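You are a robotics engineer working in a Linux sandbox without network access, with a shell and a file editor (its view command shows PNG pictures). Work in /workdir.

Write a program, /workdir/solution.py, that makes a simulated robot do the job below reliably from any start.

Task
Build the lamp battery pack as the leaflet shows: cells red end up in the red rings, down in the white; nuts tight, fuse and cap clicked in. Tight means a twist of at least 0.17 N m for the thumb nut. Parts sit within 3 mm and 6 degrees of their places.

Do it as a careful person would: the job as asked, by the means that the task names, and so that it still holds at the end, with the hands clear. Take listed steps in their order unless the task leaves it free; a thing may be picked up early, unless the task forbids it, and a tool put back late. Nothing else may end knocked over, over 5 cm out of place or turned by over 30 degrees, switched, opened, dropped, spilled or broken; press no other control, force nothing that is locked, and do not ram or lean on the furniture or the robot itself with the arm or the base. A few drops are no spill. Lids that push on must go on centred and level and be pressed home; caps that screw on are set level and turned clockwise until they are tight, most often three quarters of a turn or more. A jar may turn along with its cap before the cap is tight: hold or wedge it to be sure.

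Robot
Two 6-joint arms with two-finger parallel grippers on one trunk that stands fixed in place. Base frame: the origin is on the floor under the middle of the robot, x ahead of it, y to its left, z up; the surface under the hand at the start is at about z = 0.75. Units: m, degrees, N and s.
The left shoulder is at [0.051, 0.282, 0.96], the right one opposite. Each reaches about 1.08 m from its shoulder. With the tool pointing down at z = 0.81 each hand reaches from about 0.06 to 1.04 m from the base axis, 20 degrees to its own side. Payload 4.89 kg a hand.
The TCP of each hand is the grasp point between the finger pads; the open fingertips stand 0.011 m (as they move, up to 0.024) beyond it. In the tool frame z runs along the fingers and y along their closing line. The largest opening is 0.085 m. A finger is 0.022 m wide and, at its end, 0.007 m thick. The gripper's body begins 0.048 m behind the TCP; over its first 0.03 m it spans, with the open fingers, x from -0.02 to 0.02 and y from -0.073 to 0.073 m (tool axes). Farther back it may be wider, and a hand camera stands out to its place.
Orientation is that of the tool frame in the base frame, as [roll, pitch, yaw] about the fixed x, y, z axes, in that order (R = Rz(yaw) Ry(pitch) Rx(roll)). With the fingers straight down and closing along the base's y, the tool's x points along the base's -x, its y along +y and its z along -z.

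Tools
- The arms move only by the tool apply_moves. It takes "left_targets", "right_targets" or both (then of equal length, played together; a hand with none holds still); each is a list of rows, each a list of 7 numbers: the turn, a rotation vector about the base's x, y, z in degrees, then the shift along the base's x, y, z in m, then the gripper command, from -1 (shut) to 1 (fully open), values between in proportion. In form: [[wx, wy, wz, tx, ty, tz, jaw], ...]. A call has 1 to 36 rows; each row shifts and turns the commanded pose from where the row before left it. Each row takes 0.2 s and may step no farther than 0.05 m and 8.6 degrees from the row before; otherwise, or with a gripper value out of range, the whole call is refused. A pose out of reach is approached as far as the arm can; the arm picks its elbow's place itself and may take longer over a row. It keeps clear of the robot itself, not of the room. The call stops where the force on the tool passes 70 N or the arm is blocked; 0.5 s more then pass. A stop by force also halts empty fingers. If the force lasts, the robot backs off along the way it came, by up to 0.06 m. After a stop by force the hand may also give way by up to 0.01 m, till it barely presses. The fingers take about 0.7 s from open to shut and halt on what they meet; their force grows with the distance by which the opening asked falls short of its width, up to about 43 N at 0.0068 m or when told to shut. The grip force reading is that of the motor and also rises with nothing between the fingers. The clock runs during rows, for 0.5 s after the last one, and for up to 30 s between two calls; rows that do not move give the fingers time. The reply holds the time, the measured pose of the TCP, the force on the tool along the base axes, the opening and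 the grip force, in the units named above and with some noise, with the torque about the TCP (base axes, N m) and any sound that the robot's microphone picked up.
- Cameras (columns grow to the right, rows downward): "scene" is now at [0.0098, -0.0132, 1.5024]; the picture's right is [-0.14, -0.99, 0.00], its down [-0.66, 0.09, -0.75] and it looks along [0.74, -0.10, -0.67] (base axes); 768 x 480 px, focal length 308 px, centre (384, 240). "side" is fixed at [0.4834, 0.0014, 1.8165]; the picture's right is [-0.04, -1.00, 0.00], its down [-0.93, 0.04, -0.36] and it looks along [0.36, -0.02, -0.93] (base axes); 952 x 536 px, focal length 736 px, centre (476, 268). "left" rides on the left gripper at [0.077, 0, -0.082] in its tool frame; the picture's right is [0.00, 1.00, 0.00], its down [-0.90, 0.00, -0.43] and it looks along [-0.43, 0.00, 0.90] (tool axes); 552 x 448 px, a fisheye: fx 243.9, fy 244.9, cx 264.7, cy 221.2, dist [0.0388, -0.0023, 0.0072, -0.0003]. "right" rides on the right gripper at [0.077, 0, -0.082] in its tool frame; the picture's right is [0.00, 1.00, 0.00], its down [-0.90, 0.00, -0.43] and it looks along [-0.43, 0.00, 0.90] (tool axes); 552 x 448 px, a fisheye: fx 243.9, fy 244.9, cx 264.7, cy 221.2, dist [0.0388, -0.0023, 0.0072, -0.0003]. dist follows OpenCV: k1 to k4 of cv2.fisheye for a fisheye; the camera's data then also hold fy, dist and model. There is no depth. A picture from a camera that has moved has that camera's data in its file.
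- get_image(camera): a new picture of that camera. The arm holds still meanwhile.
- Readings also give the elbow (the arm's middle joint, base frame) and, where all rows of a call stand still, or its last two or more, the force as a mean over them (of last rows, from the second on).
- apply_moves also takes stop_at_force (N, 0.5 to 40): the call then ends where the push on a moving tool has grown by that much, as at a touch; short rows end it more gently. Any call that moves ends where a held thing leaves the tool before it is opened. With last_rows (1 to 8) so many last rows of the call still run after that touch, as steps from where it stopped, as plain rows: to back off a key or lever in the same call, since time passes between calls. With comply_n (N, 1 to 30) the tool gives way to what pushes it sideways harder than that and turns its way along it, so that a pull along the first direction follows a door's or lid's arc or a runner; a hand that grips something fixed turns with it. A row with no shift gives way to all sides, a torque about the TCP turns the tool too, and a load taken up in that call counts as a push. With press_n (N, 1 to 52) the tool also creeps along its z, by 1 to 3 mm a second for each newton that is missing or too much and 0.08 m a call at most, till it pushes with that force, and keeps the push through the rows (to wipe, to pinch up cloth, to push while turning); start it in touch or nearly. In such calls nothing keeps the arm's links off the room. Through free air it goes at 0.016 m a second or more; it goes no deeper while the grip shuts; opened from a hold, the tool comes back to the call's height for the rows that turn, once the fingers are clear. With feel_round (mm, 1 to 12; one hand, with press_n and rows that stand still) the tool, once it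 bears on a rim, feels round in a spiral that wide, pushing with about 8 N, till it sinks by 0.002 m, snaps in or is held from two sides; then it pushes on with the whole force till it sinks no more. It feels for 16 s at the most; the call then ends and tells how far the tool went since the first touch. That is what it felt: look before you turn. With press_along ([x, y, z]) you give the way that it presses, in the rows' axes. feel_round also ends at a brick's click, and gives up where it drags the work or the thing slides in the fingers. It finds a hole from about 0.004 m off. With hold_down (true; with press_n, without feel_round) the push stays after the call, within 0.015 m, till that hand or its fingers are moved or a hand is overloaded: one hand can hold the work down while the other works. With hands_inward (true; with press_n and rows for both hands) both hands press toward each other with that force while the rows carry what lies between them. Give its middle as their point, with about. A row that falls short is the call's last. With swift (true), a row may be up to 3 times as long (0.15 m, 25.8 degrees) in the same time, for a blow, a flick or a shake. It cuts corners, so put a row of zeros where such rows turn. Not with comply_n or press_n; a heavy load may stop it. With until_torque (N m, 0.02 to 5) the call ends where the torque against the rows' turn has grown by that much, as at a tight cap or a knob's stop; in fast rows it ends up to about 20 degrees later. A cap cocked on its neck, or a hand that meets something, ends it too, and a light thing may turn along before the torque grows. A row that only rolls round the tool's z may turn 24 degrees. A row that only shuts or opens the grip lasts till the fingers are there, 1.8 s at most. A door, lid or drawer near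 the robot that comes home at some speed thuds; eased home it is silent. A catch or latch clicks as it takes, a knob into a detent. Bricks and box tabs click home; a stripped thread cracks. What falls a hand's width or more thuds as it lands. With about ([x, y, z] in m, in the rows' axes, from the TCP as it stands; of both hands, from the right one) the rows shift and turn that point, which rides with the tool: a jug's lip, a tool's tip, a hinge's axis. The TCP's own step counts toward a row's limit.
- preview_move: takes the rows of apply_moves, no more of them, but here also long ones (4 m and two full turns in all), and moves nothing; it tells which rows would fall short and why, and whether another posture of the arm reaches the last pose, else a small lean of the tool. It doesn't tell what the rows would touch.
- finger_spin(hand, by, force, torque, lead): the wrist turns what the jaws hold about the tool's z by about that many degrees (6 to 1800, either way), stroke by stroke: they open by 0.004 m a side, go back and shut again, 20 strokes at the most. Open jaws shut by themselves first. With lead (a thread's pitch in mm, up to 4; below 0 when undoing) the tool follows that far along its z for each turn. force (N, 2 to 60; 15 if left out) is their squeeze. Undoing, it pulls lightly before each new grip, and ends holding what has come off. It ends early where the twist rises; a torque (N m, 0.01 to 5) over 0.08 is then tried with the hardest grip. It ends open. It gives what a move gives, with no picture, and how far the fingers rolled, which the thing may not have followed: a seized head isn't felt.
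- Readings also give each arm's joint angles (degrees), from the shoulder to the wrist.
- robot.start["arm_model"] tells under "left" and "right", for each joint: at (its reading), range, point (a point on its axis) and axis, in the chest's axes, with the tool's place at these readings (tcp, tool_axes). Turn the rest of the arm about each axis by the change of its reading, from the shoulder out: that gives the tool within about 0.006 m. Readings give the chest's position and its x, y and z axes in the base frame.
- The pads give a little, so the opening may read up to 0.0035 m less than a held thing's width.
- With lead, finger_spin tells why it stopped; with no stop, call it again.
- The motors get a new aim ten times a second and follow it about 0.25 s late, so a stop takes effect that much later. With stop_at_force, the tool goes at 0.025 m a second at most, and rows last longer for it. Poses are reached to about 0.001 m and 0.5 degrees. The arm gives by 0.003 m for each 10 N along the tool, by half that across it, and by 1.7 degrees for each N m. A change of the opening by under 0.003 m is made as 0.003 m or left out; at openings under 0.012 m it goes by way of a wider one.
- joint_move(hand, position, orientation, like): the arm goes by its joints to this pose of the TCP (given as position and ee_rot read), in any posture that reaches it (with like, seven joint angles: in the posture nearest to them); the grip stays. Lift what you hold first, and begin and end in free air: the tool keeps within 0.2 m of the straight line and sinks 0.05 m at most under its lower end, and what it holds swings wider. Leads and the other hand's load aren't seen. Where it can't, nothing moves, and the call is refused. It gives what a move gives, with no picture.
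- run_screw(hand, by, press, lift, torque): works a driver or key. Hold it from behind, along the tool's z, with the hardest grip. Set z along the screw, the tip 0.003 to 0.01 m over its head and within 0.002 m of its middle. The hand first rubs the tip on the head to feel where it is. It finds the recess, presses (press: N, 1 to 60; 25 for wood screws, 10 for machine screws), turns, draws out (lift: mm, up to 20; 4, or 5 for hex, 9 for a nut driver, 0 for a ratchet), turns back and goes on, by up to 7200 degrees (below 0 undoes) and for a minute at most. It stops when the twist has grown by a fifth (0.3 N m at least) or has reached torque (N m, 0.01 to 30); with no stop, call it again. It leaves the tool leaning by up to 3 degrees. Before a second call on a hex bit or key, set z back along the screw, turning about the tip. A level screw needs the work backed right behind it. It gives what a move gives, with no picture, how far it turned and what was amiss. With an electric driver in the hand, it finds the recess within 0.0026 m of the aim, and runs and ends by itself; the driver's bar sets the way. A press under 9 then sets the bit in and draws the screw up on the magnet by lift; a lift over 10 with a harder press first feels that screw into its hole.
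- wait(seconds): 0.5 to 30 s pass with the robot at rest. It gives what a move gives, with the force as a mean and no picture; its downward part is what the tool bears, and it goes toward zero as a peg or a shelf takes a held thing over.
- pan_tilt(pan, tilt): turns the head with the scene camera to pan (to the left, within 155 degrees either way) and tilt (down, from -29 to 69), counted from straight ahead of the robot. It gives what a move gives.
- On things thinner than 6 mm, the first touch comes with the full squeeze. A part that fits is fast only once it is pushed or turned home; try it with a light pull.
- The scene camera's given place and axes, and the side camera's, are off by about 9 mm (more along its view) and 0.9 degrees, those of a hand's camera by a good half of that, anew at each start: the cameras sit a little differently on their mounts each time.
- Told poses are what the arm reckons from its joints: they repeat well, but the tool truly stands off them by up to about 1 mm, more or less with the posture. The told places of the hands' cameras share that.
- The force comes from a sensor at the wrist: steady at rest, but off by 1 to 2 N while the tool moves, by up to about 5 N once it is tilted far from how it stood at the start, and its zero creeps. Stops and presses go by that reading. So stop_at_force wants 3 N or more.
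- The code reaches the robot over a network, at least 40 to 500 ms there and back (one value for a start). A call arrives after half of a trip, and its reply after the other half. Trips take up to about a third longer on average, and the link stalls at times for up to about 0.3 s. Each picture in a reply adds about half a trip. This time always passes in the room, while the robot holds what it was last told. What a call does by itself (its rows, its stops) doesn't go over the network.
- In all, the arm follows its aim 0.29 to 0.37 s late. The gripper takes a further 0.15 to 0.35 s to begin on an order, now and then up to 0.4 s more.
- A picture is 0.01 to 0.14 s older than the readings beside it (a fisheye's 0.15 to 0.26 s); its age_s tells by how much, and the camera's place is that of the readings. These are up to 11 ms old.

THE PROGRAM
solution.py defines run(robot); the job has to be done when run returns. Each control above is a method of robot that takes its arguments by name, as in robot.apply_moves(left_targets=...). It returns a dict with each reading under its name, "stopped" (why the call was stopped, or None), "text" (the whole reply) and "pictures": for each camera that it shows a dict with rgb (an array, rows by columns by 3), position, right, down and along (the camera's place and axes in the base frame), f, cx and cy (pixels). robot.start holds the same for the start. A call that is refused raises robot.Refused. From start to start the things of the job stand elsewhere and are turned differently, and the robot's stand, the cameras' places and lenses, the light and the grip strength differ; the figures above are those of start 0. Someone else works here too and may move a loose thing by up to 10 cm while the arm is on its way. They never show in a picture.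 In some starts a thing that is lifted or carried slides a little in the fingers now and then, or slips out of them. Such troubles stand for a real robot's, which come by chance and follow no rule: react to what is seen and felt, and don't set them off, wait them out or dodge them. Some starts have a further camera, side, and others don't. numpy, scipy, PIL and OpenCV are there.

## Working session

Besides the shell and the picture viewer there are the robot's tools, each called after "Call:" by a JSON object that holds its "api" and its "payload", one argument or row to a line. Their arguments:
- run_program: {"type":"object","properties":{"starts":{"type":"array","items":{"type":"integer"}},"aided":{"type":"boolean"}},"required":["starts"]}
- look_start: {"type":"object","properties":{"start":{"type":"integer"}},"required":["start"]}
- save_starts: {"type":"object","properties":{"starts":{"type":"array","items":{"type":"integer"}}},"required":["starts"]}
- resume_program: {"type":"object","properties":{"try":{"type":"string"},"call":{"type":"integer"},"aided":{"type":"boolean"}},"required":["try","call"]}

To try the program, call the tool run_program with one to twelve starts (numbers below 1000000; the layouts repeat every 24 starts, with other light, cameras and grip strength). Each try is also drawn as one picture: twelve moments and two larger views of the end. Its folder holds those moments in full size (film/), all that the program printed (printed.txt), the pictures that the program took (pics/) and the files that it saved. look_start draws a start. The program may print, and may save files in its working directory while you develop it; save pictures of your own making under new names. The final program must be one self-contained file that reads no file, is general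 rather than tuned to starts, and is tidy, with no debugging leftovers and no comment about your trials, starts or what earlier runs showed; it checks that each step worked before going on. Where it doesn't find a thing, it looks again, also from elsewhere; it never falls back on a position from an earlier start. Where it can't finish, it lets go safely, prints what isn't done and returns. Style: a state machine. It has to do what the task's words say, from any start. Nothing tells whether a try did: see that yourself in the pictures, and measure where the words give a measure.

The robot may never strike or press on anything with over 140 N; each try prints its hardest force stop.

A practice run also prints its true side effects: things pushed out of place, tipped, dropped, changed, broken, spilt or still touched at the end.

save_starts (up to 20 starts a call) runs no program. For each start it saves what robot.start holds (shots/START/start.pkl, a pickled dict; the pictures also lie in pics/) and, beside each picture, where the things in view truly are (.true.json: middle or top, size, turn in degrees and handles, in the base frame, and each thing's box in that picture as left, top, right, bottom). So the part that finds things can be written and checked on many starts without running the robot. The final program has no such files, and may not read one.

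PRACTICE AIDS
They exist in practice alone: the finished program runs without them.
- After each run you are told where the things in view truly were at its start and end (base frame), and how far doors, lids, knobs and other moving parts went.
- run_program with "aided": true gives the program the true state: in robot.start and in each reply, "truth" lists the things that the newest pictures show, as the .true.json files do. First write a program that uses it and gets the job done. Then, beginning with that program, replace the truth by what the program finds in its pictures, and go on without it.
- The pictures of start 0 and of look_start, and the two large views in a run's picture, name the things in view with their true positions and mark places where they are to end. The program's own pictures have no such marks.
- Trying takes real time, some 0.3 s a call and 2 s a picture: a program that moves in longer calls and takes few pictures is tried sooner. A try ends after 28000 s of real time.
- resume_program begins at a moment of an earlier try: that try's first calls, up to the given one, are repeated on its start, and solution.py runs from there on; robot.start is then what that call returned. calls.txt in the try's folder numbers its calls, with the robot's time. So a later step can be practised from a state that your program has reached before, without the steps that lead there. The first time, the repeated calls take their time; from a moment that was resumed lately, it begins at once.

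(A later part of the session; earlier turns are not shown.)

```bash
cd /workdir && cat src/50_hand.py src/60_plan.py
```

```text
# --------------------------------------------------------------------------- moving

FINGER_MARGIN, BODY_MARGIN, ARM_MARGIN = 0.4 * MM, 3 * MM, 70 * MM
ROW_SHIFT, ROW_TURN, ROWS_PER_CALL = 0.04, 8.0, 36
PRESSES = (18, 32, 50)


class Setback(Exception):
    """A step did not go as planned."""


class Link:
    """The robot and its newest readings."""

    def __init__(self, robot):
        self.robot = robot
        self.readings = robot.start
        self.sounds = ""

    def call(self, control, **arguments):
        try:
            reply = getattr(self.robot, control)(**arguments)
        except self.robot.Refused as refusal:
            raise Setback(f"{control} was refused: {refusal}") from None
        if "left_position" in reply:
            self.readings = reply
            self.sounds += "".join(line for line in reply["text"].splitlines() if line.startswith("heard"))
        return reply

    @property
    def clicked(self):
        return "snap" in self.sounds or "click" in self.sounds


def between(A, B, shift=ROW_SHIFT):
    """Poses along the straight way from A (left out) to B."""
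    spin = rotation_vector(B[:3, :3] @ A[:3, :3].T)
    way, angle = B[:3, 3] - A[:3, 3], np.linalg.norm(spin)
    count = max(1, math.ceil(max(np.linalg.norm(way) / shift, angle / ROW_TURN)))
    return [pose(A[:3, 3] + way * t, turn(unit(spin), angle * t) @ A[:3, :3]) for t in np.arange(1, count + 1) / count]


class Hand:
    """One arm with its gripper and camera. Poses are in the jig's frame."""

    def __init__(self, link, side):
        self.link, self.side, self.sign = link, side, SIDES[side]
        self.kinematics = Kinematics(side, link.readings["chest position"])
        self.jig = pose((0.8, 0, TABLE_HEIGHT - TABLE_LEVEL))   # the jig's frame, as this arm reckons it
        self.mount = pose()     # the camera's true frame in its told frame
        self.grey = np.full(3, 110.0)   # the camera's reading of a grey as light as the holder
        self.asked = min(self.opening, FULL_OPENING)
        self.load = None        # the part that is held
        self.grip = None        # its pose in the tool's frame, as last measured
        self.settled = None     # that pose when it was taken, or after its last slide
        self.pinched = 0.0      # the opening at which it was taken

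    def reading(self, name):
        return self.link.readings[f"{self.side}_{name}"]

    @property
    def opening(self):
        return self.reading("gripper_width")

    @property
    def told(self):
        return pose(self.reading("position"), Rotation.from_euler("xyz", self.reading("ee_rot"), True).as_matrix())

    @property
    def T(self):
        return inverse(self.jig) @ self.told

    @property
    def emptied(self):
        return self.opening < self.pinched - max(MM, 0.2 * self.pinched)

    @property
    def shoulder(self):
        return transform(inverse(self.jig), self.kinematics.base * self.kinematics.mirror)

    def joints(self, T):
        return self.kinematics.solve(self.jig @ T)

    def homeward(self, point):
        """The level direction from a point towards this arm's shoulder."""
        return unit((self.shoulder - point) * (1, 1, 0))

    def room(self, T, opening, solids, load=None):
        """How much room beyond the margins the arm has at a pose; below zero where it has none."""
        q = self.joints(T)
        if q is None:
            return -1.0
        fingers, body = gripper_points(round(opening / MM))
        spine = transform(inverse(self.jig), self.kinematics.forward(q)[1])
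        tests = [(transform(T, fingers), FINGER_MARGIN), (transform(T, body), BODY_MARGIN), (spine, ARM_MARGIN)]
        if load is not None:
            tests.append((transform(T, load), 0))
        least = 1.0
        for points, margin in tests:
            least = min(least, clearance(points, solids, margin + 0.03) - margin)
            if least < 0:
                break
        return least

    def follow(self, poses, rest=0, **options):
        """Goes through the poses, a row each, and rests for some rows; returns the last reply."""
        jaw = 2 * self.asked / FULL_OPENING - 1
        told = [self.told] + [self.jig @ T for T in poses]
        rows = [[*rotation_vector(B[:3, :3] @ A[:3, :3].T), *(B[:3, 3] - A[:3, 3]), jaw] for A, B in zip(told, told[1:])]
        rows = np.array(rows + [[0] * 6 + [jaw]] * rest, float).tolist()
        for first in range(0, len(rows), ROWS_PER_CALL):
            reply = self.link.call("apply_moves", **{f"{self.side}_targets": rows[first:first + ROWS_PER_CALL]}, **options)
            if reply["stopped"]:
                break
        return reply

    def go(self, poses):
        stopped = self.follow(poses, rest=1)["stopped"]
        self.check_load()
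        if stopped:
            raise Setback(stopped)

    def set_opening(self, opening):
        self.asked = float(np.clip(opening, 0, FULL_OPENING))
        return self.follow([], rest=1)

    def slide(self, T, shift=0.015):
        """Goes straight to a pose through free air."""
        self.go(between(self.T, T, shift))

    def home_in(self, T):
        """Goes to a pose nearby, unless the step is finer than the arm resolves."""
        distance, angle = mismatch(self.T, T)
        if distance > 0.6 * MM or angle > 0.4:
            self.slide(T)

    def rise(self, height):
        T = shifted(self.T, height * EZ)
        self.slide(T, 8 * MM)
        if self.T[2, 3] < T[2, 3] - 3 * MM:   # the first part of the way only eased a push
            self.slide(T, 8 * MM)

    def lower(self, T, step=4 * MM, force=5):
        """Goes straight towards a pose until it touches something; returns the height that is then left."""
        self.follow(between(self.T, T, step), stop_at_force=force)
        self.check_load()
        return self.T[2, 3] - T[2, 3]

    def push_down(self, force, **options):
        """Presses straight down; returns why the robot ended the push early, if it did."""
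        return self.follow([], 6, press_n=force, press_along=[0.0, 0.0, -1.0], **options)["stopped"] or ""

    def press_home(self):
        """Presses ever harder until a click is heard, then eases off."""
        for force in PRESSES:
            if not self.link.clicked:
                self.push_down(force)
        self.push_down(2)

    def check_load(self):
        """Keeps the held part's pose up to date, and objects if it has left the fingers."""
        if self.load is not None:
            self.load.T = self.T @ self.grip
            if self.emptied:
                raise Setback(f"the {self.load.kind.name} has left the {self.side} hand")

    def look(self):
        return View(self, self.link.call("get_image", camera=self.side)["pictures"][self.side])

    def sweep(self, A, B):
        """Poses from A (left out) to B along which all the joints turn evenly."""
        first, last = self.kinematics.joints(self.jig @ A), self.joints(B)
        if first is None or last is None:
            return None
        back, count = inverse(self.jig), math.ceil(np.abs(last - first).max() / ROW_TURN) + 1
        poses = [A]
        for t in np.arange(1, count + 1) / count:
            poses += between(poses[-1], back @ self.kinematics.forward(first + (last - first) * t)[0])
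        return poses[1:]

    def route(self, A, B, opening, solids, load=None):
        """A free way between two poses: up, across and down, if possible above all loose parts. None if there is none."""
        heights = max(A[2, 3], B[2, 3]) + np.array([0, 0.02, 0.04, 0.06, 0.08, 0.1, 0.12, 0.14])
        if np.linalg.norm((B - A)[:2, 3]) > 0.03:
            points = gripper_points(round(opening / MM))[0] if load is None else load
            safe = TALLEST - min((points @ T[2, :3]).min() for T in (A, B))
            heights = sorted(heights, key=lambda height: (height < safe, abs(height - safe)))
        for wanted, height, slant in itertools.product((10 * MM, 0), heights, (0, 0.5, 1.2)):
            ends = [shifted(T, (height - T[2, 3]) * (EZ + slant * self.homeward(T[:3, 3]))) for T in (A, B)]
            across = self.sweep(*ends)
            if across is None:
                continue
            up, down = between(A, ends[0], 0.02), between(ends[1], B, 0.02)
            spare = [min(wanted, self.room(T, opening, solids, load) - MM) for T in (A, B)]
            fine = [T for a, b in zip(ends[:1] + across, across) for T in between(a, b, 0.02)]
            if all(self.room(T, opening, solids, load) >= least
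                   for leg, least in ((up, spare[0]), (down, spare[1]), (fine, min(spare))) for T in leg):
                return up + up[-1:] + across + across[-1:] + down
        return None

    def travel(self, T, solids, opening=None):
        """Goes to a pose by a free way, opening or shutting empty fingers as it goes."""
        load = None if self.load is None else transform(self.grip, self.load.kind.skin)
        way = self.route(self.T, T, max(self.opening, opening or 0), solids, load)
        if way is None:
            raise Setback(f"no free way for the {self.side} hand")
        if opening is not None:
            self.asked = opening
        self.go(way + way[-1:])

    def viewpoint(self, point, yaw, tilt, distance, solids):
        """A pose from which the camera sees a point, drawn towards the shoulder as far as need be."""
        R = tool_rotation(yaw, tilt)
        for back in np.arange(0, 0.2, 0.02):
            T = pose(point - distance * R[:, 2] + back * self.homeward(point), R)
            if self.joints(shifted(T, (EZ - self.homeward(point)) * 0.008)) is not None \
                    and self.room(T, FULL_OPENING, solids) > 0.012:
                return T
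        return None


# --------------------------------------------------------------------------- planning

TIP_MARGIN, STEEPEST_TILT = 1.2 * MM, 62
HOVER = 0.045


class Holds:
    """All the ways to pinch a kind of part: the tool's poses in the part's frame, and what each costs."""

    def __init__(self, kind):
        tilts = np.arange(-180, 180, 7.5) if kind.topples else np.arange(-45, 46, 7.5)
        batches = [self.batch(kind, handle, tilt) for handle in kind.handles for tilt in tilts]
        self.rotations, self.widths, self.corners = (np.array([b[k] for b in batches]) for k in range(3))
        self.places, self.costs = (np.concatenate([b[k] for b in batches]) for k in (3, 4))
        self.turn = np.repeat(np.arange(len(batches)), [len(b[4]) for b in batches])
        self.family = 1000 * self.turn + np.round(self.places[:, 2] / (6 * MM)).astype(int)

    @staticmethod
    def batch(kind, handle, tilt):
        """The holds with one orientation of the tool, the pads shifted over the handle."""
        R, span, width = tool_rotation(0, tilt), 0 if handle.round else handle.half[0], 2 * handle.half[1]
        step = max(0.6 * MM, handle.half[2] / 22)
        across, along = (np.arange(step / 2 - h, h + 1e-9, step) if h else np.zeros(1) for h in (span, handle.half[2]))
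        x, _, z = (np.array([(u, 0, v) for u in across for v in along]) @ R).T
        xs = np.arange(-(n := int((x.max() + PAD_HALF_WIDTH) / (1.5 * MM))), n + 1) * 1.5 * MM
        zs = np.arange(z.min(), z.max() + 0.012, step)
        beside, behind = xs[:, None] - x, zs[:, None] - z
        within_x, within_z = 1.0 * (np.abs(beside) < PAD_HALF_WIDTH), 1.0 * ((behind > 0) & (behind < 0.036))
        count = within_x @ within_z.T + 1e-9
        contact = count * step if handle.round else np.sqrt(2 * count) * step
        off_centre, depth = np.abs((beside * within_x) @ within_z.T) / count, within_x @ (behind * within_z).T / count
        cost = 3 * ramp(contact, 0.02, 0) + 4 * ramp(contact, 0.008, 0.004) + 60 * off_centre + 50 * np.abs(depth - 0.01)
        i, j = np.nonzero(contact > 3.5 * MM)
        R, reach = handle.T[:3, :3] @ R, fingertip_reach(width)
        places = handle.T[:3, 3] + np.outer(xs[i], R[:, 0]) + np.outer(zs[j] - reach, R[:, 2])
        corners = np.array([(a * PAD_HALF_WIDTH, b * (width / 2 + 0.012), reach) for a in (1, -1) for b in (1, -1)]) @ R.T
        floor = -1 if kind.topples else handle.bounds[0][2] + TIP_MARGIN
        free = places[:, 2] + corners[:, 2].min() > floor
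        return R, width, corners, places[free], cost[i, j][free]

    def costs_at(self, T, floor, tilt_weight):
        """What each hold costs for a part at pose T; infinite where the fingers would meet the floor."""
        up = T[2, :3]
        tilts = np.degrees(np.arccos(np.clip(-self.rotations[:, :, 2] @ up, -1, 1)))
        costs = np.where(tilts < STEEPEST_TILT, tilt_weight * (tilts / 45) ** 2, np.inf)[self.turn]
        lowest = T[2, 3] + self.places @ up + (self.corners @ up).min(1)[self.turn]
        return np.where(lowest > floor + TIP_MARGIN, costs, np.inf)


holds_of = functools.cache(Holds)


@dataclass
class Site:
    """Poses of a part that serve equally, the level of the floor round them and the lift that they call for."""
    poses: list
    floor: float
    rise: float = HOVER

    def by_attitude(self):
        groups = {}
        for T in self.poses:
            groups.setdefault(tuple(np.round(T[2, :3] * 4).astype(int)), []).append(T)
        return groups.values()


@dataclass
class Transfer:
    """One hand takes a part from its start to its goal, a seat or a resting place."""
    cost: float
    hand: Hand
    part: Part
    start: np.ndarray
    goal: np.ndarray
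    hold: np.ndarray    # the tool's pose in the part's frame
    width: float

    @property
    def opening(self):
        return opening_for(self.width)


def opening_for(width):
    """The opening with which the fingers go round a thing of this width."""
    return max(width + 0.01, 0.014) if width else 0.0


def stance(hand, tools, width, solids, rise=HOVER):
    """The cost and the index of the best of some tool poses for a pinch; the cost is infinite if none will do."""
    ranked, best = [], (np.inf, None)
    for k, T in enumerate(tools):
        q = hand.joints(T)
        if q is not None and hand.joints(shifted(T, rise * EZ - 4 * MM * hand.homeward(T[:3, 3]))) is not None:
            ranked.append((0.4 * (q[5] / 170) ** 2 + 0.3 * ramp(q[2], 35, 12), k))
    for cost, k in sorted(ranked):
        if cost >= best[0]:
            break
        room = hand.room(tools[k], opening_for(width), solids)
        if room >= 0 and (room := min(room, hand.room(tools[k], width, solids))) >= 0:
            best = min(best, (cost + 0.6 * ramp(room, 4 * MM, 0), k))
    return best


class Planner:
    """Finds transfers among the given obstacles. Chance varies its choices after a setback."""

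    def __init__(self, hands, obstacles, chance=0.0, seed=0):
        self.hands, self.obstacles, self.chance = hands, obstacles, chance
        self.random = np.random.default_rng(seed)

    def transfer(self, part, start, goal):
        """The cheapest transfer between two sites, or None."""
        holds, solids = holds_of(part.kind), self.obstacles(part)
        whims = self.chance * self.random.random(len(holds.rotations))[holds.turn]
        options, best = [], None
        for starts in start.by_attitude():
            picking = holds.costs + whims + holds.costs_at(starts[0], start.floor, 0.4)
            for goals in goal.by_attitude() if np.isfinite(picking).any() else ():
                costs = picking + holds.costs_at(goals[0], goal.floor, 1.0)
                usable = np.flatnonzero(np.isfinite(costs))
                usable = usable[np.argsort(costs[usable])]
                firsts = usable[np.unique(holds.family[usable], return_index=True)[1]]
                options += [(costs[k], k, starts, goals) for k in firsts]
        for cost, k, starts, goals in sorted(options, key=lambda option: option[0]):
            hold, width = pose(holds.places[k], holds.rotations[holds.turn[k]]), holds.widths[holds.turn[k]]
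            for hand in self.hands:
                total, chosen = cost, []
                for poses, rise in ((starts, start.rise), (goals, goal.rise)):
                    if total < (best.cost - 0.05 if best else np.inf):
                        extra, index = stance(hand, [T @ hold for T in poses], width, solids, rise)
                        total += extra
                        chosen += [poses[index]] if index is not None else []
                if len(chosen) == 2 and (best is None or total < best.cost):
                    best = Transfer(total, hand, part, *chosen, hold, width)
        return best

    def origin(self, part):
        """The site where a part lies."""
        drop = cast(self.obstacles(part), part.position, -EZ[None])[0][0]
        return Site(part.equivalents(), max(TABLE_LEVEL, part.position[2] - drop))

    def resting_places(self, part):
        """Sites on the free table in front of the board, one for each attitude in which the part rests."""
        middle = np.mean([hand.shoulder for hand in self.hands], 0)[1]
        back = FIXTURES[1].bounds[0][0] - max(0.075, part.kind.radius + 0.02)
        solids = self.obstacles(part)[2:]
        spots = [np.array([back - x, middle + y, TABLE_LEVEL]) for x in (0, 0.04) for y in np.arange(-0.2, 0.21, 0.04)]
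        spot = max(spots, key=lambda s: clearance(s[None], solids, 0.07 + part.kind.radius) - 0.05 * abs(s[1] - middle) + 0.02 * s[0])
        for attitude in part.kind.rests:
            place = spot - EZ * (part.kind.skin @ attitude[2]).min()
            yield Site([pose(place, R @ attitude) for R in ALL_TURNS], TABLE_LEVEL)

    def widened(self, part, site):
        """A site together with all that the part's symmetry adds to it."""
        poses = {}
        for T in site.poses:
            poses.update({np.round(S[:3, :3] + 2, 2).tobytes(): S for S in Part(part.kind, T).equivalents()})
        return Site(list(poses.values()), site.floor)

    def direct(self, part, goal):
        return self.transfer(part, self.origin(part), goal)

    def roundabout(self, part, goal):
        """The first leg of the cheapest way to a goal that leads over a resting place, or None."""
        origin, legs = self.origin(part), []
        for rest in self.resting_places(part):
            anyhow = self.widened(part, rest)
            second = self.transfer(part, anyhow, goal)
            if second:
                first, toll = self.transfer(part, origin, self.widened(part, Site([second.start], rest.floor))), 0
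                if first is None and np.linalg.norm((part.position - rest.poses[0][:3, 3])[:2]) > 0.03:
                    first, toll = self.transfer(part, origin, anyhow), 3
                if first:
                    first.cost += second.cost + toll + 1.5 * (first.goal[2, 2] < -0.9)
                    legs.append(first)
        return min(legs, key=lambda leg: leg.cost, default=None)

    def aside(self, part):
        """A transfer to a resting place, or None."""
        legs = [self.direct(part, self.widened(part, rest)) for rest in self.resting_places(part)]
        return min(filter(None, legs), key=lambda leg: leg.cost, default=None)
```

```bash
cd /workdir && cat src/45_vision.py src/47_find.py
```

```text
# --------------------------------------------------------------------------- measuring parts

WEIGHTS = {"black": 0.6, "white": 0.15, "steel": 0.6, "": 0.0}   # how telling the dull paints are


class Trace:
    """Points on a part's outline, and where one picture shows that outline."""

    def __init__(self, part, view, others, reach):
        self.view = view
        eye = transform(inverse(part.T), view.eye)
        points, tangents = map(np.concatenate, zip(*(s.outline(eye, part.kind.spacing) for s in part.kind.solids)))
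        pixels = view.project(transform(part.T, points))
        normals = unit(view.project(transform(part.T, points + 1e-4 * tangents)) - pixels)[:, ::-1] * (1, -1)

        # An outline point counts where it is in plain sight and has different paints on its two sides.
        own = part.solids()
        solids = own + list(others) + view.gripper(1.2 * MM)
        depth, index = cast(solids, view.eye, view.rays(pixels + normals * np.array([-0.5, 0, 0.5])[:, None, None]))
        distance = np.linalg.norm(points - eye, axis=1)
        paints = np.array([s.paint for s in solids] + [""])[index]
        mine = (index >= 0) & (index < len(own))
        keep = view.frames(pixels, reach + 4) & (depth[1] > distance - 0.5 * MM) & (paints[0] != paints[2]) \
            & (mine[0] | mine[2]) & (mine | (depth > distance - 1.5 * MM)).all(0)
        points, pixels, normals, paints, mine = points[keep], pixels[keep], normals[keep], paints[:, keep], mine[:, keep]

        # The change of paint along the normal gives the edge roughly; the change of colour there gives it finely.
        steps = np.arange(-reach - 1, reach + 1.01, 0.5)
        line = pixels[:, None] + normals[:, None] * steps[:, None]
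        lead = np.zeros(line.shape[:2])
        for paint in set(paints.ravel()) - {""}:
            lead += ((paints[0] == paint) * 1.0 - (paints[2] == paint))[:, None] * view.suits(paint, line)
        fall = lead[:, :-4] - lead[:, 4:]
        best = np.argmax(fall * np.exp(-0.5 * (steps[2:-2] / (1.5 * reach)) ** 2), 1)
        offset, steps = steps[2:-2][best], np.arange(-2.5, 2.51, 0.5)
        greyless = 0.8 * np.isin(paints, list(HUES)).any(0)[:, None]
        picture = view.light
        for _ in range(2):
            light = sample(picture, pixels[:, None] + normals[:, None] * (offset[:, None] + steps)[..., None])
            contrast = light[:, -3:].mean(1) - light[:, :3].mean(1)
            lighter = contrast.mean(1)
            contrast -= greyless * lighter[:, None]
            change = np.einsum("nsc,nc->ns", light[:, 2:] - light[:, :-2], unit(contrast)).clip(0) ** 2 + 1e-12
            offset = offset + change @ steps[1:-1] / change.sum(1)
        found = (fall[np.arange(len(best)), best] > 0.18) & (np.abs(offset) < reach + 1)

        self.expected = len(points)
        self.points, self.normals = points[found], normals[found]
        self.seen = (pixels + normals * offset[:, None])[found]
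        self.darkward = -(lighter / (light.mean((1, 2)) + 0.01)).clip(-1, 1)[found]

    def misses(self, T, bloom=0.0):
        """How many pixels the outline of a part at pose T lies off the one seen."""
        return ((self.view.project(transform(T, self.points)) - self.seen) * self.normals).sum(1) + bloom * self.darkward


def adjust(place, doubt, part, views, others, reaches):
    """Lays a part's outline on the pictures by changing the numbers that place() takes, each within its doubt.

    Returns the share of the outline that is then met.
    """
    x = np.zeros(len(doubt) + 1)
    for reach in reaches:
        traces = [Trace(part, view, others, reach) for view in views]
        slack = 0.4 + 0.15 * reach

        def residuals(x):
            place(x[:-1] * doubt)
            scaled = [(t.misses(part.T, x[-1]) / slack, 0.3 + len(t.points) / 100) for t in traces]
            return np.concatenate([np.sign(r) * np.sqrt(np.log1p(r * r) / share) for r, share in scaled] + [x])

        x = least_squares(residuals, x, diff_step=1e-3, max_nfev=8, method="trf").x
        place(x[:-1] * doubt)
    met = sum((np.abs(t.misses(part.T, x[-1])) < 1).sum() for t in traces)
    return met / max(10, sum(t.expected for t in traces))


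def nudged(T, change, axes=UPRIGHT):
    """A pose shifted (first three numbers) and turned (last three) about its own origin."""
    return pose(T[:3, 3] + axes @ change[:3], turn(axes @ change[3:], 1) @ T[:3, :3])


def fit(part, views, others, shift, lean, reaches=(5, 3, 2), axes=UPRIGHT):
    """Refines a part's pose, which is in doubt by shift (mm) and lean (degrees) along and about the axes."""
    start = part.T

    def place(change):
        part.T = nudged(start, change, axes)
        if part.kind.main.round:
            part.T = pose(part.position, swing(start[:3, 2], part.axis) @ start[:3, :3])

    return adjust(place, np.r_[np.ones(3) * shift * MM, np.ones(3) * lean], part, views, others, reaches)


def evidence(part, views, others):
    """How much of the pictures a part explains: a sum over its pixels, and the share of its main paint that is met."""
    own, total, met = part.solids(), 0.0, []
    for view in views:
        hull = view.project(transform(part.T, part.kind.skin))
        low, high = hull.min(0), hull.max(0)
        step = max(1.0, (high - low).max() / 40)
        pixels = np.mgrid[low[0]:high[0]:step, low[1]:high[1]:step].reshape(2, -1).T
        pixels = pixels[view.frames(pixels)]
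        if len(pixels):
            index = cast(own + list(others) + view.gripper(2 * MM), view.eye, view.rays(pixels))[1]
            for k, solid in enumerate(own):
                suits = view.suits(solid.paint, pixels[index == k])
                total += WEIGHTS.get(solid.paint, 1.0) * (2 * suits - 1).sum() * step ** 2
                if k == 0 and len(suits) > 12:
                    met.append(suits.mean())
    return total, np.mean(met or 0)


def track(part, view, others, closing):
    """The pose of a held part in one picture. It may have slid down between the pads, which close along the given line."""
    across = unit(cross(closing, EZ))
    axes = np.stack([across, closing, cross(across, closing)], 1)
    near = Part(part.kind, part.T)
    met = fit(near, [view], others, (0.4, 0.15, 2.5), (0.3, 0.5, 1.0 if part.kind is COVER else 0.3), axes=axes)
    if met < 0.5 and part.kind is not CIRCUIT:
        far = max((Part(part.kind, shifted(part.T, -by * MM * axes[:, 2])) for by in range(4, 25, 4)),
                  key=lambda slid: evidence(slid, [view], others)[0])
        if fit(far, [view], others, (0.7, 0.15, 3), (0.3, 0.5, 1), (6, 3, 2), axes) > met + 0.2 \
                and evidence(far, [view], others)[0] > evidence(near, [view], others)[0] + 350:
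            return far.T
    return near.T


# --------------------------------------------------------------------------- the holder and the cameras

RING_CENTRES = np.array([(x, y, 0) for x, y, _ in RINGS]) * MM
RING_MATCH = 0.36


def spot_rings(view, span, yaws):
    """The best match of the holder's rings near the jig's origin: its score and the rings' middles."""
    xs, ys = (np.arange(-s, s, MM) for s in span)
    plane = np.stack(np.meshgrid(xs, ys, [0.0], indexing="ij"), -1)[:, :, 0]
    picture = sample(view.rgb, view.project(plane)).astype(np.float32)
    maps = {"red": np.maximum(picture[..., 0] - picture[..., 1], 0), "white": picture.min(2)}
    patch = np.stack(np.meshgrid(np.arange(-42, 43), np.arange(-58, 59), indexing="ij"), -1) * MM
    best = (-2, None)
    for yaw, scale in itertools.product(yaws, (0.94, 0.97, 1, 1.03, 1.06)):
        centres = RING_CENTRES @ turn(EZ, yaw).T * scale
        score = 0
        for paint, image in maps.items():
            rings = centres[[p == paint for _, _, p in RINGS], :2]
            radius = np.linalg.norm(patch[:, :, None] - rings, axis=-1).min(-1) / scale
            score += cv2.matchTemplate(image, np.float32(ramp(np.abs(radius - 10.8 * MM), 2 * MM, MM)), cv2.TM_CCOEFF_NORMED) / 2
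        i, j = np.unravel_index(score.argmax(), score.shape)
        if score[i, j] > best[0]:
            best = (score[i, j], centres + plane[i + 42, j + 58])
    return best


def find_holder(view):
    """Sets the hand's jig frame roughly, from one picture."""
    score, centres = spot_rings(view, (0.25, 0.4), range(-20, 21, 5))
    if score > RING_MATCH:
        yaw = heading(centres[:4].mean(0) - centres[4:].mean(0))
        view.hand.jig = view.hand.jig @ pose(centres.mean(0), turn(EZ, yaw))
        view.settle()
    return score > RING_MATCH


def calibrate(hand, views):
    """Finds the camera's mount, the jig's frame and the holder's grey from pictures of the empty holder."""
    def setter():
        mount, jig = hand.mount, hand.jig

        def place(change):
            hand.mount = mount @ nudged(pose(), change[:6])
            hand.jig = jig @ nudged(pose(), np.r_[change[6:9], 0, 0, change[9]])
            for view in views:
                view.settle()
        return place

    matches = [(view, *spot_rings(view, (0.08, 0.09), (-4, 0, 4))) for view in views]
    pixels = [(view, view.project(centres)) for view, score, centres in matches if score > RING_MATCH]
    if len(pixels) < 4:
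        return False
    doubt, place = np.array([0.01] * 3 + [1] * 3 + [0.02, 0.02, 0.05 * MM, 5]), setter()

    def residuals(x):
        place(x * doubt)
        return np.concatenate([(view.project(RING_CENTRES) - seen).ravel() for view, seen in pixels] + [x])

    x = least_squares(residuals, np.zeros(10), loss="soft_l1").x
    bare = np.array(list(itertools.product((-30, -15, 15, 30), (-70, -55, 55, 70), (0,)))) * MM
    hand.grey = np.median(np.concatenate([sample(v.rgb, v.project(bare))[v.sees(bare)] for v in views]), 0) / HOLDER_GREY
    place(x * doubt)
    return adjust(setter(), doubt, Part(HOLDER, pose()), views, FIXTURES, (3, 2, 1.5)) > 0.6


# --------------------------------------------------------------------------- finding parts

VOXEL = 4 * MM
WHOLE_TABLE = (np.array([-0.42, -0.6, TABLE_LEVEL + 3 * MM]), np.array([0.32, 0.6, 0.085]))


def climb(score, positions, rotations, shift, lean, rounds=5, brood=360):
    """The pose with the best score, by random steps that shrink from round to round."""
    random = np.random.default_rng(0)
    for scale in 0.6 ** np.arange(rounds):
        parents = np.arange(brood) % len(positions)
        fresh = (np.arange(brood) >= len(positions))[:, None] * scale
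        positions = positions[parents] + random.normal(size=(brood, 3)) * shift * fresh
        rotations = Rotation.from_rotvec(random.normal(size=(brood, 3)) * lean * fresh, True).as_matrix() @ rotations[parents]
        best = np.argsort(-score(positions, rotations))[:12]
        positions, rotations = positions[best], rotations[best]
    return pose(positions[0], rotations[0])


def scattered(cloud, positions, rotations):
    """A cloud of points at each of many poses."""
    return cloud @ rotations.transpose(0, 2, 1) + positions[:, None]


def guesses(kind, centre, views):
    """Poses that fill a kind's paint about a point: standing and lying, flat and askew, either way up."""
    main = kind.main
    cloud = Solid(pose(), main.half, main.round).skin(main.half.max() / 2.5)
    shift = main.half.max() / 4 * np.array([1, 1, 0.6])
    ground = BOARD_LEVEL if (np.abs(centre[:2]) < FIXTURES[1].half[:2] - kind.radius).all() else TABLE_LEVEL

    def score(positions, rotations):
        points = scattered(cloud, positions, rotations).astype(np.float32)
        sunk = np.maximum(ground - points[..., 2].min(1), 0)
        return np.mean([view.suits(main.paint, view.project(points)).mean(1) for view in views], 0) - 30 * sunk

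    for attitude in kind.attitudes:
        rotations = np.array([turn(EZ, yaw) @ attitude for yaw in range(0, 180, 15)])
        poses = [climb(score, np.tile(centre, (12, 1)), rotations, shift, (0, 0, 10))]
        if kind.topples:
            poses.append(climb(score, poses[0][None, :3, 3], poses[0][None, :3, :3], shift / 3, 20))
        if kind is FUSE:   # its body is nearly square
            poses.append(pose(poses[0][:3, 3], turn(EZ, 90) @ poses[0][:3, :3]))
        for T, flip in itertools.product(poses, (UPRIGHT, INVERTED)[:1 + kind.topples]):
            yield Part(kind, T @ pose(rotation=flip) @ inverse(main.T))


def refit(part, views, others, shift):
    """Fits a resting part, which counts as flat unless leaning suits the pictures clearly better."""
    flat, askew = Part(part.kind, part.levelled()), Part(part.kind, part.T)
    met = fit(flat, views, others, shift, (0.3, 0.3, 2 * shift)) if part.lean < 20 else 0.0
    part.T = flat.T if part.lean < 20 else part.T
    if met < 0.9:
        leaning = [fit(askew, views, others, shift, 15, reaches) for reaches in ((6, 4), (4, 3, 2))][-1]
        if leaning > met + 0.07:
            part.T, met = askew.T, leaning
    return met


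def identify(kinds, centre, views, others):
    """The part that best accounts for a patch of paint about a point, or None."""
    views = sorted((v for v in views if v.sees(centre[None], others)[0]), key=lambda v: np.linalg.norm(v.eye - centre))[:7]
    verdicts = []
    for kind in kinds if len(views) > 1 else ():
        weighed = [(*evidence(part, views, others), part) for part in guesses(kind, centre, views)]
        parts = [part for _, painted, part in sorted(weighed, key=lambda entry: -entry[0]) if painted > 0.25]
        flat, askew = [p for p in parts if p.lean < 1], [p for p in parts if p.lean >= 1]
        for part in flat[:2 if kind.main.round else 4] + askew[:2]:
            outlined = fit(part, views, others, 6, (0.3, 0.3, 12) if part in flat else 15)
            total, painted = evidence(part, views, others)
            bore = 4 * MM * (kind is NUT)   # a nut may sit round a stud or a peg
            sunk = clearance(part.skin(), FIXTURES[:2]) < -4 * MM or clearance(part.position[None], others) < -bore
            if painted * outlined > 0.2 and outlined > 0.35 and total > 0 and not sunk:
                verdicts.append((total * outlined * (1 if part in flat else 0.85) * (1 + 0.03 * part.axis[2]), part))
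    if not verdicts:
        return None
    part = max(verdicts, key=lambda verdict: verdict[0])[1]
    return part if refit(part, views, others, 4) > 0.42 else None


def discover(wanted, views, others, region=WHOLE_TABLE):
    """Finds loose parts in a region. Wanted is a list of kinds, one entry for each part that is looked for."""
    wanted, others, found = list(wanted), list(others), []
    voxels = np.mgrid[tuple(slice(a, b, VOXEL) for a, b in zip(*region))].astype(np.float32)
    shape, voxels = voxels.shape[1:], voxels.reshape(3, -1).T
    paints = list(dict.fromkeys(kind.main.paint for kind in KINDS if kind in wanted))
    votes, framed = np.zeros((len(paints), len(voxels)), np.float32), np.zeros(len(voxels), np.float32)
    for view in views:
        near = np.flatnonzero(np.linalg.norm(voxels - view.eye, axis=1) < 0.45)
        pixels = view.project(voxels[near])
        inside = view.frames(pixels)
        near, (columns, rows) = near[inside], pixels[inside].round().astype(int).T
        framed[near] += 1
        for tally, paint in zip(votes, paints):
            tally[near] += view.tint(paint)[rows, columns] / 255

    for tally, paint in zip(votes, paints):
        likely = np.flatnonzero(tally > np.maximum(1.5, 0.3 * framed))
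        likely = likely[np.min([s.distance(voxels[likely]) for s in others], 0) > (5 * MM if paint == "knob" else MM)]
        if not len(likely):
            continue
        seen = np.array([view.sees(voxels[likely], others) for view in views])
        suits = np.array([view.suits(paint, view.project(voxels[likely])) for view in views])
        filled = np.zeros(len(voxels), np.float32)
        filled[likely] = ramp((suits * seen).sum(0) / (seen.sum(0) + 1), 0.35, 0.85)
        failures = 0
        while failures < 6 and (kinds := [k for k in KINDS if k in wanted and k.main.paint == paint]):
            size = min(kind.main.half.max() for kind in kinds)
            dense = ndimage.gaussian_filter(filled.reshape(shape), 0.4 * size / VOXEL, mode="constant").ravel()
            if filled.max() < 0.2:
                break
            centre = voxels[dense.argmax()].astype(float)
            part = identify(kinds, centre, views, others)
            spent = np.linalg.norm(voxels[likely] - centre, axis=1) < (0.5 if part else 1.3) * size
            if part:
                spent |= np.min([s.distance(voxels[likely]) for s in part.solids()], 0) < 2 * VOXEL
                wanted.remove(part.kind)
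                others += part.solids()
                found.append(part)
            failures += part is None
            filled[likely[spent]] = 0
    return found


def find_leaflet(views, others):
    """The leaflet that leans behind the board, known by its white lower margin over the table; or None."""
    face = LEAFLET.main.T[:3, :3]
    along, up = np.linspace(-0.2, 0.2, 21), np.linspace(0.015, 0.075, 5)
    inner, outer = (np.array([(0, y, 5 * MM + inset) for y in along] + [(0, s * (0.21 - inset), z) for s in (1, -1) for z in up]) @ face.T
                    for inset in (4 * MM, -5 * MM))
    views = [view for view in views if view.eye[0] > -0.12]

    def score(positions, rotations):
        total = 0
        for view, (cloud, sign) in itertools.product(views, ((inner, 1), (outer, -1))):
            pixels = view.project(scattered(cloud, positions, rotations))
            total += sign * (view.suits("white", pixels) * view.frames(pixels)).sum(1)
        return total

    grid = np.array(list(itertools.product(np.arange(0.17, 0.26, 0.012), np.arange(-0.3, 0.3, 0.012), [TABLE_LEVEL])))
    leaflet = Part(LEAFLET, climb(score, grid, np.tile(UPRIGHT, (len(grid), 1, 1)), (0.01, 0.01, 0), (0, 0, 5), 6, 600))
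    outlined = fit(leaflet, views, others, (5, 5, 1), (0.1, 3, 2), (8, 5, 3))
    return leaflet if outlined > 0.25 else None
```

```bash
cd /workdir && cat src/30_arm.py src/40_camera.py dev/tail.py; cat dev/ed.py; ls dev
```

```text
# --------------------------------------------------------------------------- the arms

SIDES = {"left": 1, "right": -1}
SHOULDER = np.array([0.06, 0.42, 0.0])   # left arm's base in the chest's frame
UPPER_ARM, FOREARM, WRIST_ASIDE, WRIST_AHEAD, TOOL_LENGTH = 0.425, 0.392, 0.134, 0.1, 0.242
JOINT_LOW = np.array([-165, -90, 12, -60, 25, -171])
JOINT_HIGH = np.array([165, 108, 158, 265, 155, 171])
FULL_OPENING = 0.085
PAD_HALF_WIDTH = 0.011
FINGERS_DOWN = np.diag([-1.0, 1.0, -1.0])


def tool_rotation(yaw, tilt=0.0):
    """Fingers down, tilted about their closing line towards the heading yaw."""
    return turn(EZ, yaw) @ turn(EY, -tilt) @ FINGERS_DOWN


def fingertip_reach(opening):
    """How far the fingertips stand beyond the TCP."""
    return math.sqrt(0.0575 ** 2 - (opening / 2 - 0.0057) ** 2) - 0.0333


@functools.lru_cache(None)
def gripper_solids(opening_mm):
    """The fingers, and the body behind them, in the tool's frame."""
    half, tip = opening_mm / 2, fingertip_reach(opening_mm * MM) / MM
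    fingers, body = [], [box(40, 76, (-110, -48)), box((-55, -20), 34, (-125, -78)), rod(82, (-200, -108))]
    for s in (1, -1):
        fingers += [box(22, (s * half, s * (half + 7)), (tip - 38, tip)),
                    box(15, (s * (half + 7), s * (half + 13)), (tip - 42, tip - 7))]
        body.append(box(28, (s * half, s * (half + 35)), (tip - 58, tip - 41)))
        for width, a, b in ((28, (half + 27, tip - 53), (57, -80)), (39, (half + 7, tip - 58), (13, -88))):
            start, end = np.array([0, s * a[0], a[1]]), np.array([0, s * b[0], b[1]])
            link = box(width, 17, (0, np.linalg.norm(end - start)))
            body.append(link.moved(pose(start * MM, swing(EZ, unit(end - start)))))
    return fingers, body


@functools.lru_cache(None)
def gripper_points(opening_mm):
    fingers, body = gripper_solids(opening_mm)
    camera = box((40, 102), 36, (-135, -76))
    tips = [(x, s * opening_mm * MM / 2, fingertip_reach(opening_mm * MM))
            for x in np.linspace(-PAD_HALF_WIDTH, PAD_HALF_WIDTH, 15) for s in (1, -1)]
    return (np.concatenate([s.skin(5.5 * MM) for s in fingers] + [tips]),
            np.concatenate([s.skin(14 * MM) for s in body + [camera]]))


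class Kinematics:
    """Closed-form kinematics of one arm, elbow up; the right arm mirrors the left."""

    def __init__(self, side, chest):
        self.mirror = np.array([1.0, SIDES[side], 1.0])
        self.base = np.asarray(chest) * self.mirror + SHOULDER

    def joints(self, T):
        """Joint angles for a tool pose; None where the links don't reach."""
        x, z = T[:3, 0] * self.mirror, T[:3, 2] * self.mirror
        wrist = T[:3, 3] * self.mirror - TOOL_LENGTH * z - self.base
        bearing = math.atan2(wrist[1], wrist[0]) + math.asin(min(1, WRIST_ASIDE / math.hypot(*wrist[:2])))
        ahead = np.array([math.cos(bearing), math.sin(bearing), 0])
        aside = np.array([-ahead[1], ahead[0], 0])
        axis = unit(cross(z, aside))
        end = wrist - WRIST_AHEAD * axis
        r, h = end @ ahead, end[2]
        bend = (r * r + h * h - UPPER_ARM ** 2 - FOREARM ** 2) / (2 * UPPER_ARM * FOREARM)
        if abs(bend) > 1:
            return None
        q3 = math.acos(bend)
        q2 = math.atan2(r, h) - math.atan2(FOREARM * math.sin(q3), UPPER_ARM + FOREARM * bend)
        q4 = q2 + q3 - math.atan2(-axis[2], axis @ ahead)
        return np.degrees([-bearing, q2, q3, q4, math.acos(np.clip(-z @ aside, -1, 1)),
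                           math.atan2(cross(axis, x) @ z, -axis @ x)])

    def solve(self, T):
        """Joint angles well within their ranges, or None."""
        q = self.joints(T)
        return q if q is not None and (q > JOINT_LOW).all() and (q < JOINT_HIGH).all() else None

    def forward(self, q):
        """The tool's pose, and points along the middle of the forearm and the wrist."""
        ahead, aside = level(-q[0]), level(90 - q[0])
        elbow = self.base + UPPER_ARM * (turn(aside, q[1]) @ EZ)
        end = elbow + FOREARM * (turn(aside, q[1] + q[2]) @ EZ)
        axis = turn(aside, q[1] + q[2] - q[3]) @ ahead
        knuckle = end - WRIST_ASIDE * aside
        wrist = knuckle + WRIST_AHEAD * axis
        z = turn(axis, q[4]) @ -aside
        x = turn(-z, q[5]) @ -axis
        spine = np.array([(elbow + end) / 2, end, end + 0.03 * aside, (end + knuckle) / 2, knuckle,
                          knuckle - 0.02 * axis, (knuckle + wrist) / 2, wrist, wrist - 0.02 * z]) * self.mirror
        x, z, tcp = x * self.mirror, z * self.mirror, (wrist + TOOL_LENGTH * z) * self.mirror
        return pose(tcp, np.stack([x, cross(z, x), z], 1)), spine


# --------------------------------------------------------------------------- pictures


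class Lens:
    """A hand camera's fisheye."""

    def __init__(self, picture):
        self.focal = float(picture["f"]), float(picture["fy"])
        self.centre = float(picture["cx"]), float(picture["cy"])
        self.size = np.array(picture["rgb"].shape[1::-1])
        self.dist = [float(k) for k in picture["dist"]]
        self.angles = np.linspace(0, 1.5, 300)
        self.radii = self.radius(self.angles)

    def radius(self, angle):
        (k1, k2, k3, k4), square = self.dist, angle * angle
        return angle * (1 + square * (k1 + square * (k2 + square * (k3 + square * k4))))

    def project(self, v):
        x, y, z = v[..., 0], v[..., 1], v[..., 2]
        off = np.sqrt(x * x + y * y) + 1e-12
        scale = self.radius(np.minimum(np.arctan2(off, z), 1.5)) / off
        return np.stack([x * scale * self.focal[0] + self.centre[0], y * scale * self.focal[1] + self.centre[1]], -1)

    def rays(self, pixels):
        flat = (pixels - self.centre) / self.focal
        radius = np.hypot(flat[..., :1], flat[..., 1:]) + 1e-12
        angle = np.interp(radius, self.radii, self.angles)
        return np.concatenate([flat / radius * np.sin(angle), np.cos(angle)], -1)


def sample(image, pixels):
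    """The image's values at these pixels, interpolated."""
    flat = pixels.reshape(-1, 2).astype(np.float32)
    grid = np.resize(flat, (len(flat) // 1000 + 1, 1000, 2))
    values = cv2.remap(image, grid, None, cv2.INTER_LINEAR)
    return values.reshape(-1, *image.shape[2:])[:len(flat)].reshape(*pixels.shape[:-1], *image.shape[2:])


def ramp(value, zero, one):
    return np.clip((value - zero) / (one - zero), 0, 1)


def filled_in(image, width):
    """The image with its dark gaps up to this width filled."""
    return cv2.morphologyEx(image, cv2.MORPH_CLOSE, np.ones((width, width), np.uint8))


HUES = {"red": (-25, 12), "orange": (13, 32), "gold": (30, 68), "green": (72, 145), "teal": (157, 190)}
HOLDER_GREY = np.array([0.96, 1.0, 1.035])


class View:
    """A picture from a hand camera, and the hand's state when it was taken."""

    def __init__(self, hand, picture):
        self.hand, self.lens, self.rgb = hand, Lens(picture), picture["rgb"]
        axes = np.stack([picture[name] for name in ("right", "down", "along")], 1)
        self.told = pose(picture["position"], Rotation.from_matrix(axes).as_matrix())
        self.tool, self.opening = hand.told, hand.opening
        self.settle()

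    def settle(self):
        """Takes over the hand's present calibration."""
        self.T = inverse(self.hand.jig) @ self.told @ self.hand.mount
        self.eye, self.back, self.tints = self.T[:3, 3], inverse(self.T), {}

    @property
    def light(self):
        """The picture in linear light, in which blur doesn't shift an edge."""
        return cv2.LUT(self.rgb, np.linspace(0, 1, 256, dtype=np.float32) ** 2.2)

    def project(self, points):
        back = self.back.astype(points.dtype)
        return self.lens.project(points @ back[:3, :3].T + back[:3, 3])

    def rays(self, pixels):
        return self.lens.rays(pixels) @ self.T[:3, :3].T

    def frames(self, pixels, border=4):
        """Which pixels lie in the picture's lit circle."""
        x, y, lens = pixels[..., 0], pixels[..., 1], self.lens
        return (np.minimum(x, y) > border) & (x < lens.size[0] - 1 - border) & (y < lens.size[1] - 1 - border) \
            & ((x - lens.centre[0]) ** 2 + (y - lens.centre[1]) ** 2 < (1.06 * lens.focal[0] - border) ** 2)

    def gripper(self, grown):
        fingers, body = gripper_solids(round(self.opening / MM))
        tool = inverse(self.hand.jig) @ self.tool
        return [s.moved(tool).grown(grown) for s in fingers] + [s.moved(tool).grown(3 * grown) for s in body]

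    def sees(self, points, solids=()):
        """Which points are in the picture, hidden neither by the gripper nor by these solids."""
        depth, _ = cast([*solids, *self.gripper(2 * MM)], self.eye, unit(points - self.eye))
        return self.frames(self.project(points)) & (depth > np.linalg.norm(points - self.eye, axis=-1) - MM)

    def tint(self, paint):
        """How well each pixel suits a paint, from 0 to 255."""
        if paint not in self.tints:
            colour = cv2.GaussianBlur((self.rgb / self.hand.grey).astype(np.float32), (0, 0), 0.6)
            hue, saturation, value = cv2.split(cv2.cvtColor(colour, cv2.COLOR_RGB2HSV))
            brightest = min(1.9, 250 / self.hand.grey[1])
            if paint in HUES:
                hue = (hue + 60) % 360 - 60
                hue *= 1 - 0.28 * (hue < 70) * ramp(np.float32(self.rgb[..., 0]), 240, 254)   # clipping yellows a red
                low, high = HUES[paint]
                hued = ramp(hue, low - 3, low + 3) * ramp(hue, high + 3, high - 3)
                tint = hued * ramp(saturation, 0.33, 0.53) * ramp(saturation * value, 0.06, 0.14)
                if paint == "gold":   # a lamp's glare whitens all of a face but its rim
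                    rim = hued * ramp(colour[..., 1] - colour[..., 2], 0.17 * brightest, 0.3 * brightest)
                    tint = np.maximum(tint, filled_in(rim, 55) * ramp(colour[..., 1], 0.72 * brightest, 0.85 * brightest))
            elif paint == "black":
                tint = ramp(value, 0.8, 0.35) * ramp(saturation * value, 0.2, 0.1)
            elif paint == "knob":
                tint = ramp(value, 1.1, 0.6) * ramp(filled_in(self.tint("white"), 55) / 255, 0.1, 0.4)
            elif paint == "white":
                tint = ramp(value * (1 - saturation), 0.55 * brightest, brightest)
            else:
                tint = ramp(saturation, 0.2, 0.08) * ramp(value, 0.4, 0.7)
            self.tints[paint] = np.uint8(255 * tint)
        return self.tints[paint]

    def suits(self, paint, pixels):
        return sample(self.tint(paint), pixels) / 255


# ---------------- development hooks (not part of the final program)
import os, pickle, time, traceback, re
_KN={k.name:k for k in KINDS+(HOLDER,)}
_TN={CELL:'battery cell',CIRCUIT:'circuit board',PLATE:'contact plate',COVER:'pack cover',FUSE:'plug fuse',NUT:'thumb nut',CAP:'socket cap',HOLDER:'cell holder'}
_MAXSB,_MAXT=8,2600
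class _D: quiet=False; sb=0; t0=0; n=0; job=None; state=''; t=0; y0=None; truth=[]; log=None
np.set_printoptions(precision=1,suppress=True,linewidth=200)
def _w(*a): print(*a,file=_D.log,flush=True)
def _mid(p):
    k=p.kind.skin; return transform(p.T,(k.min(0)+k.max(0))/2)
def _err(p):
    L=[t for t in _D.truth if t['name']==_TN[p.kind]]
    if not L or _D.y0 is None: return ''
    c=[np.array(t['centre'])-[0.84,_D.y0,0.788] for t in L]; k=int(np.argmin([np.linalg.norm(x-_mid(p)) for x in c]))
    return f"err {(_mid(p)-c[k])*1e3} truetilt {L[k]['tilt']} yaw {L[k]['yaw']}"
def _snap(J):
    return dict(hands=[(h.side,h.jig,h.mount,h.grey,h.asked,None if h.load is None else J.loose.index(h.load),h.grip) for h in J.hands],holder=J.holder.T,loose=[(p.kind.name,p.T) for p in J.loose],
      seats=[None if s.part is None else s.part.T for s in J.seats],fast=[s.fast for s in J.seats],backdrop=[(s.T,s.half,s.round,s.paint) for s in J.backdrop],state=_D.state,n=_D.n,y0=_D.y0,
      part=J.loose.index(J.transfer.part) if J.transfer and J.transfer.part in J.loose else None)
def _restore(J,S):
    J.holder.T=S['holder']; J.loose=[Part(_KN[n],T) for n,T in S['loose']]; J.backdrop=[Solid(*b) for b in S['backdrop']]; J.uncalibrated=[]
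    for h,(_,jig,mount,grey,asked,load,grip) in zip(J.hands,S['hands']):
        h.jig,h.mount,h.grey,h.asked,h.grip=jig,mount,grey,asked,grip; h.load=None if load is None else J.loose[load]
    for s,T in zip(J.seats,S['seats']): s.part=None if T is None else Part(s.kind,T)
    for s,f in zip(J.seats,S.get('fast',[])): s.fast=f
_call=Link.call
def _logged(self,control,**k):
    _D.n+=1
    try: r=_call(self,control,**k)
    except Setback as e: _w(_D.n,control,'REFUSED',e); raise
    if r.get('truth') is not None and control=='get_image': _D.truth=r['truth']
    if control=='get_image': _D.pic=r['pictures'][k['camera']]; return r
    _D.t=r.get('time_s',_D.t); side=k.get('hand') or [x for x in k if x.endswith('_targets')][0][:-8]; h=[h for h in _D.job.hands if h.side==side][0]
    opts={a.replace('stop_at_force','sf'):b for a,b in k.items() if not a.endswith('_targets') and a!='press_along'}
    if control=='finger_spin': _w('stopped:',r['stopped'],'keys',{a:b for a,b in r.items() if not re.match(r'(time_s|left_|right_|chest|head|elbow|truth|text|pictures)',a)},'torque',h.reading('torque'))
    extra=[re.sub(r'stopped in row (\d+) \(\w+ hand\): the force on the tool changed.*',r'TOUCH \1',l).replace(' tool went since the first touch','').replace('; the commanded pose is now the measured one','')[:150] for l in r['text'].split('\n') if not re.match(r"(time_s|left_|right_|chest|head|elbow|truth)",l) and l.strip() and "joints allow" not in l]
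    _w(f"  {_D.n} t{_D.t:.0f} {side[0]} rows{len(k.get(side+'_targets',[]))}",opts or '',h.T[:3,3]*1e3,'F',np.array(h.reading('wrist_force')),f"w{h.opening*1e3:.1f}",(f"h{_D.job.height*1e3:.1f}" if _D.state=='insert' else ''),extra or '')
    return r
Link.call=_logged
_look=Hand.look
def _looked(self):
    v=_look(self); pic=dict(_D.pic); pic['rgb']=cv2.imencode('.png',pic['rgb'])[1]
    pickle.dump(dict(pic=pic,told=v.tool,w=v.opening,cam=self.side,snap=_snap(_D.job),truth=_D.truth),open(f'v{_D.n:04d}.pkl','wb')); _w(f'  {_D.n} look'); return v
Hand.look=_looked
_fit=fit
def fit(part,*a,**k):
    T=part.T; m=_fit(part,*a,**k)
    if _D.state not in('survey','search','calibrate') and not _D.quiet: _w(f'      fit {part.kind.name} met {m:.2f}',part.position*1e3,'moved',(part.position-T[:3,3])*1e3,rotation_vector(part.T[:3,:3]@T[:3,:3].T),_err(part))
    return m
_track=track
def track(part,view,others,*a,**k):
    _D.quiet=True; T=_track(part,view,others,*a,**k); q=Part(part.kind,T); m=_fit(Part(part.kind,T),[view],others,0.01,0.01,(2,)); _D.quiet=False
    _w(f'      track {part.kind.name} met {m:.2f}',q.position*1e3,'moved',(q.position-part.position)*1e3,rotation_vector(T[:3,:3]@part.T[:3,:3].T),_err(q)); return T
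def _wrap(name):
    f=getattr(Job,name)
    def g(self):
        _D.state=name; t=time.process_time()
        if name=='choose': pickle.dump(_snap(self),open(f's{_D.n:04d}.pkl','wb'))
        _w(f'== {name} at call {_D.n} t{_D.t:.0f}')
        try: nxt=f(self)
        except Setback as e:
            _w('!! SETBACK',e); _D.sb+=1
            if _D.sb>_MAXSB: raise RuntimeError('dev: too many setbacks')
            raise
        if _D.t-_D.t0>_MAXT: raise RuntimeError('dev: too long')
        if name=='choose' and nxt.__name__=='approach':
            t=self.transfer; _w(f'   PLAN {t.part.kind.name} {t.hand.side}',t.start[:3,3]*1e3,'->',t.goal[:3,3]*1e3,'seat' if self.seat else 'rest',f'cost {t.cost:.1f} tilts',[round(angle_between((T@t.hold)[:3,2],-EZ)) for T in (t.start,t.goal)],'camera',round(heading((t.goal@t.hold)[:3,0])),'hold',t.hold[:3,3]*1e3)
        if name in('survey','search'): _w('   missing',[k.name for k in self.missing])
        return nxt
    g.__name__=name; setattr(Job,name,g)
for _n in 'calibrate survey search choose approach grasp carry set_down insert release press tighten verify recover finish stow inspect'.split():
    if hasattr(Job,_n): _wrap(_n)
def run(robot):
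    _D.log=open('dev.log','w'); J=_D.job=Job(robot)
    P=[t for t in robot.start.get('truth',[]) if t['name']=='contact plate']
    if P: _D.y0=P[0]['centre'][1]+0.22
    if robot.start['time_s']>5:
        S=pickle.load(open(open('/workdir/dev/resume.txt').read().strip(),'rb')); _restore(J,S); _D.n=S['n']; _D.t=_D.t0=robot.start['time_s']; _D.y0=S['y0']; Job.calibrate=Job.choose
    try: J.run()
    except Exception: _w(traceback.format_exc()); print(traceback.format_exc()[-300:])
    _w('cpu',time.process_time())
def sub(path,a,b,n=1):
    path='/workdir/'+path; s=open(path).read(); assert s.count(a)>=1,(path,a); open(path,'w').write(s.replace(a,b) if n==0 else s.replace(a,b,n))
G,K,A,C,V,F,H,P,J=['src/%s.py'%n for n in '10_geometry 20_kit 30_arm 40_camera 45_vision 47_find 50_hand 60_plan 70_job'.split()]
T='dev/tail.py'
cal004.pkl
cal009.pkl
calib0.py
cam0.py
col.pkl
col.py
core0.py
ctx.sh
data004.pkl
dims.py
dims2.py
e1.py
e2.py
e3.py
e4.py
e5.py
ed.py
fake.py
found12.pkl
found15.pkl
found17.pkl
found19.pkl
found21.pkl
found23.pkl
found28.pkl
found3.pkl
found38.pkl
found59.pkl
found72.pkl
found9.pkl
lay.py
lib.py
meas.py
mont.py
names.py
off.py
plans.sh
resume.txt
t1.py
t_cal.py
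t_find.py
t_grip.py
t_grip2.py
t_grip3.py
t_hold.py
t_ins.py
t_insp.py
t_met.py
t_plan.py
t_seq.py
t_slide.py
t_tmp.py
tail.py
v.py
vm.py
vv.py
vx.py
```

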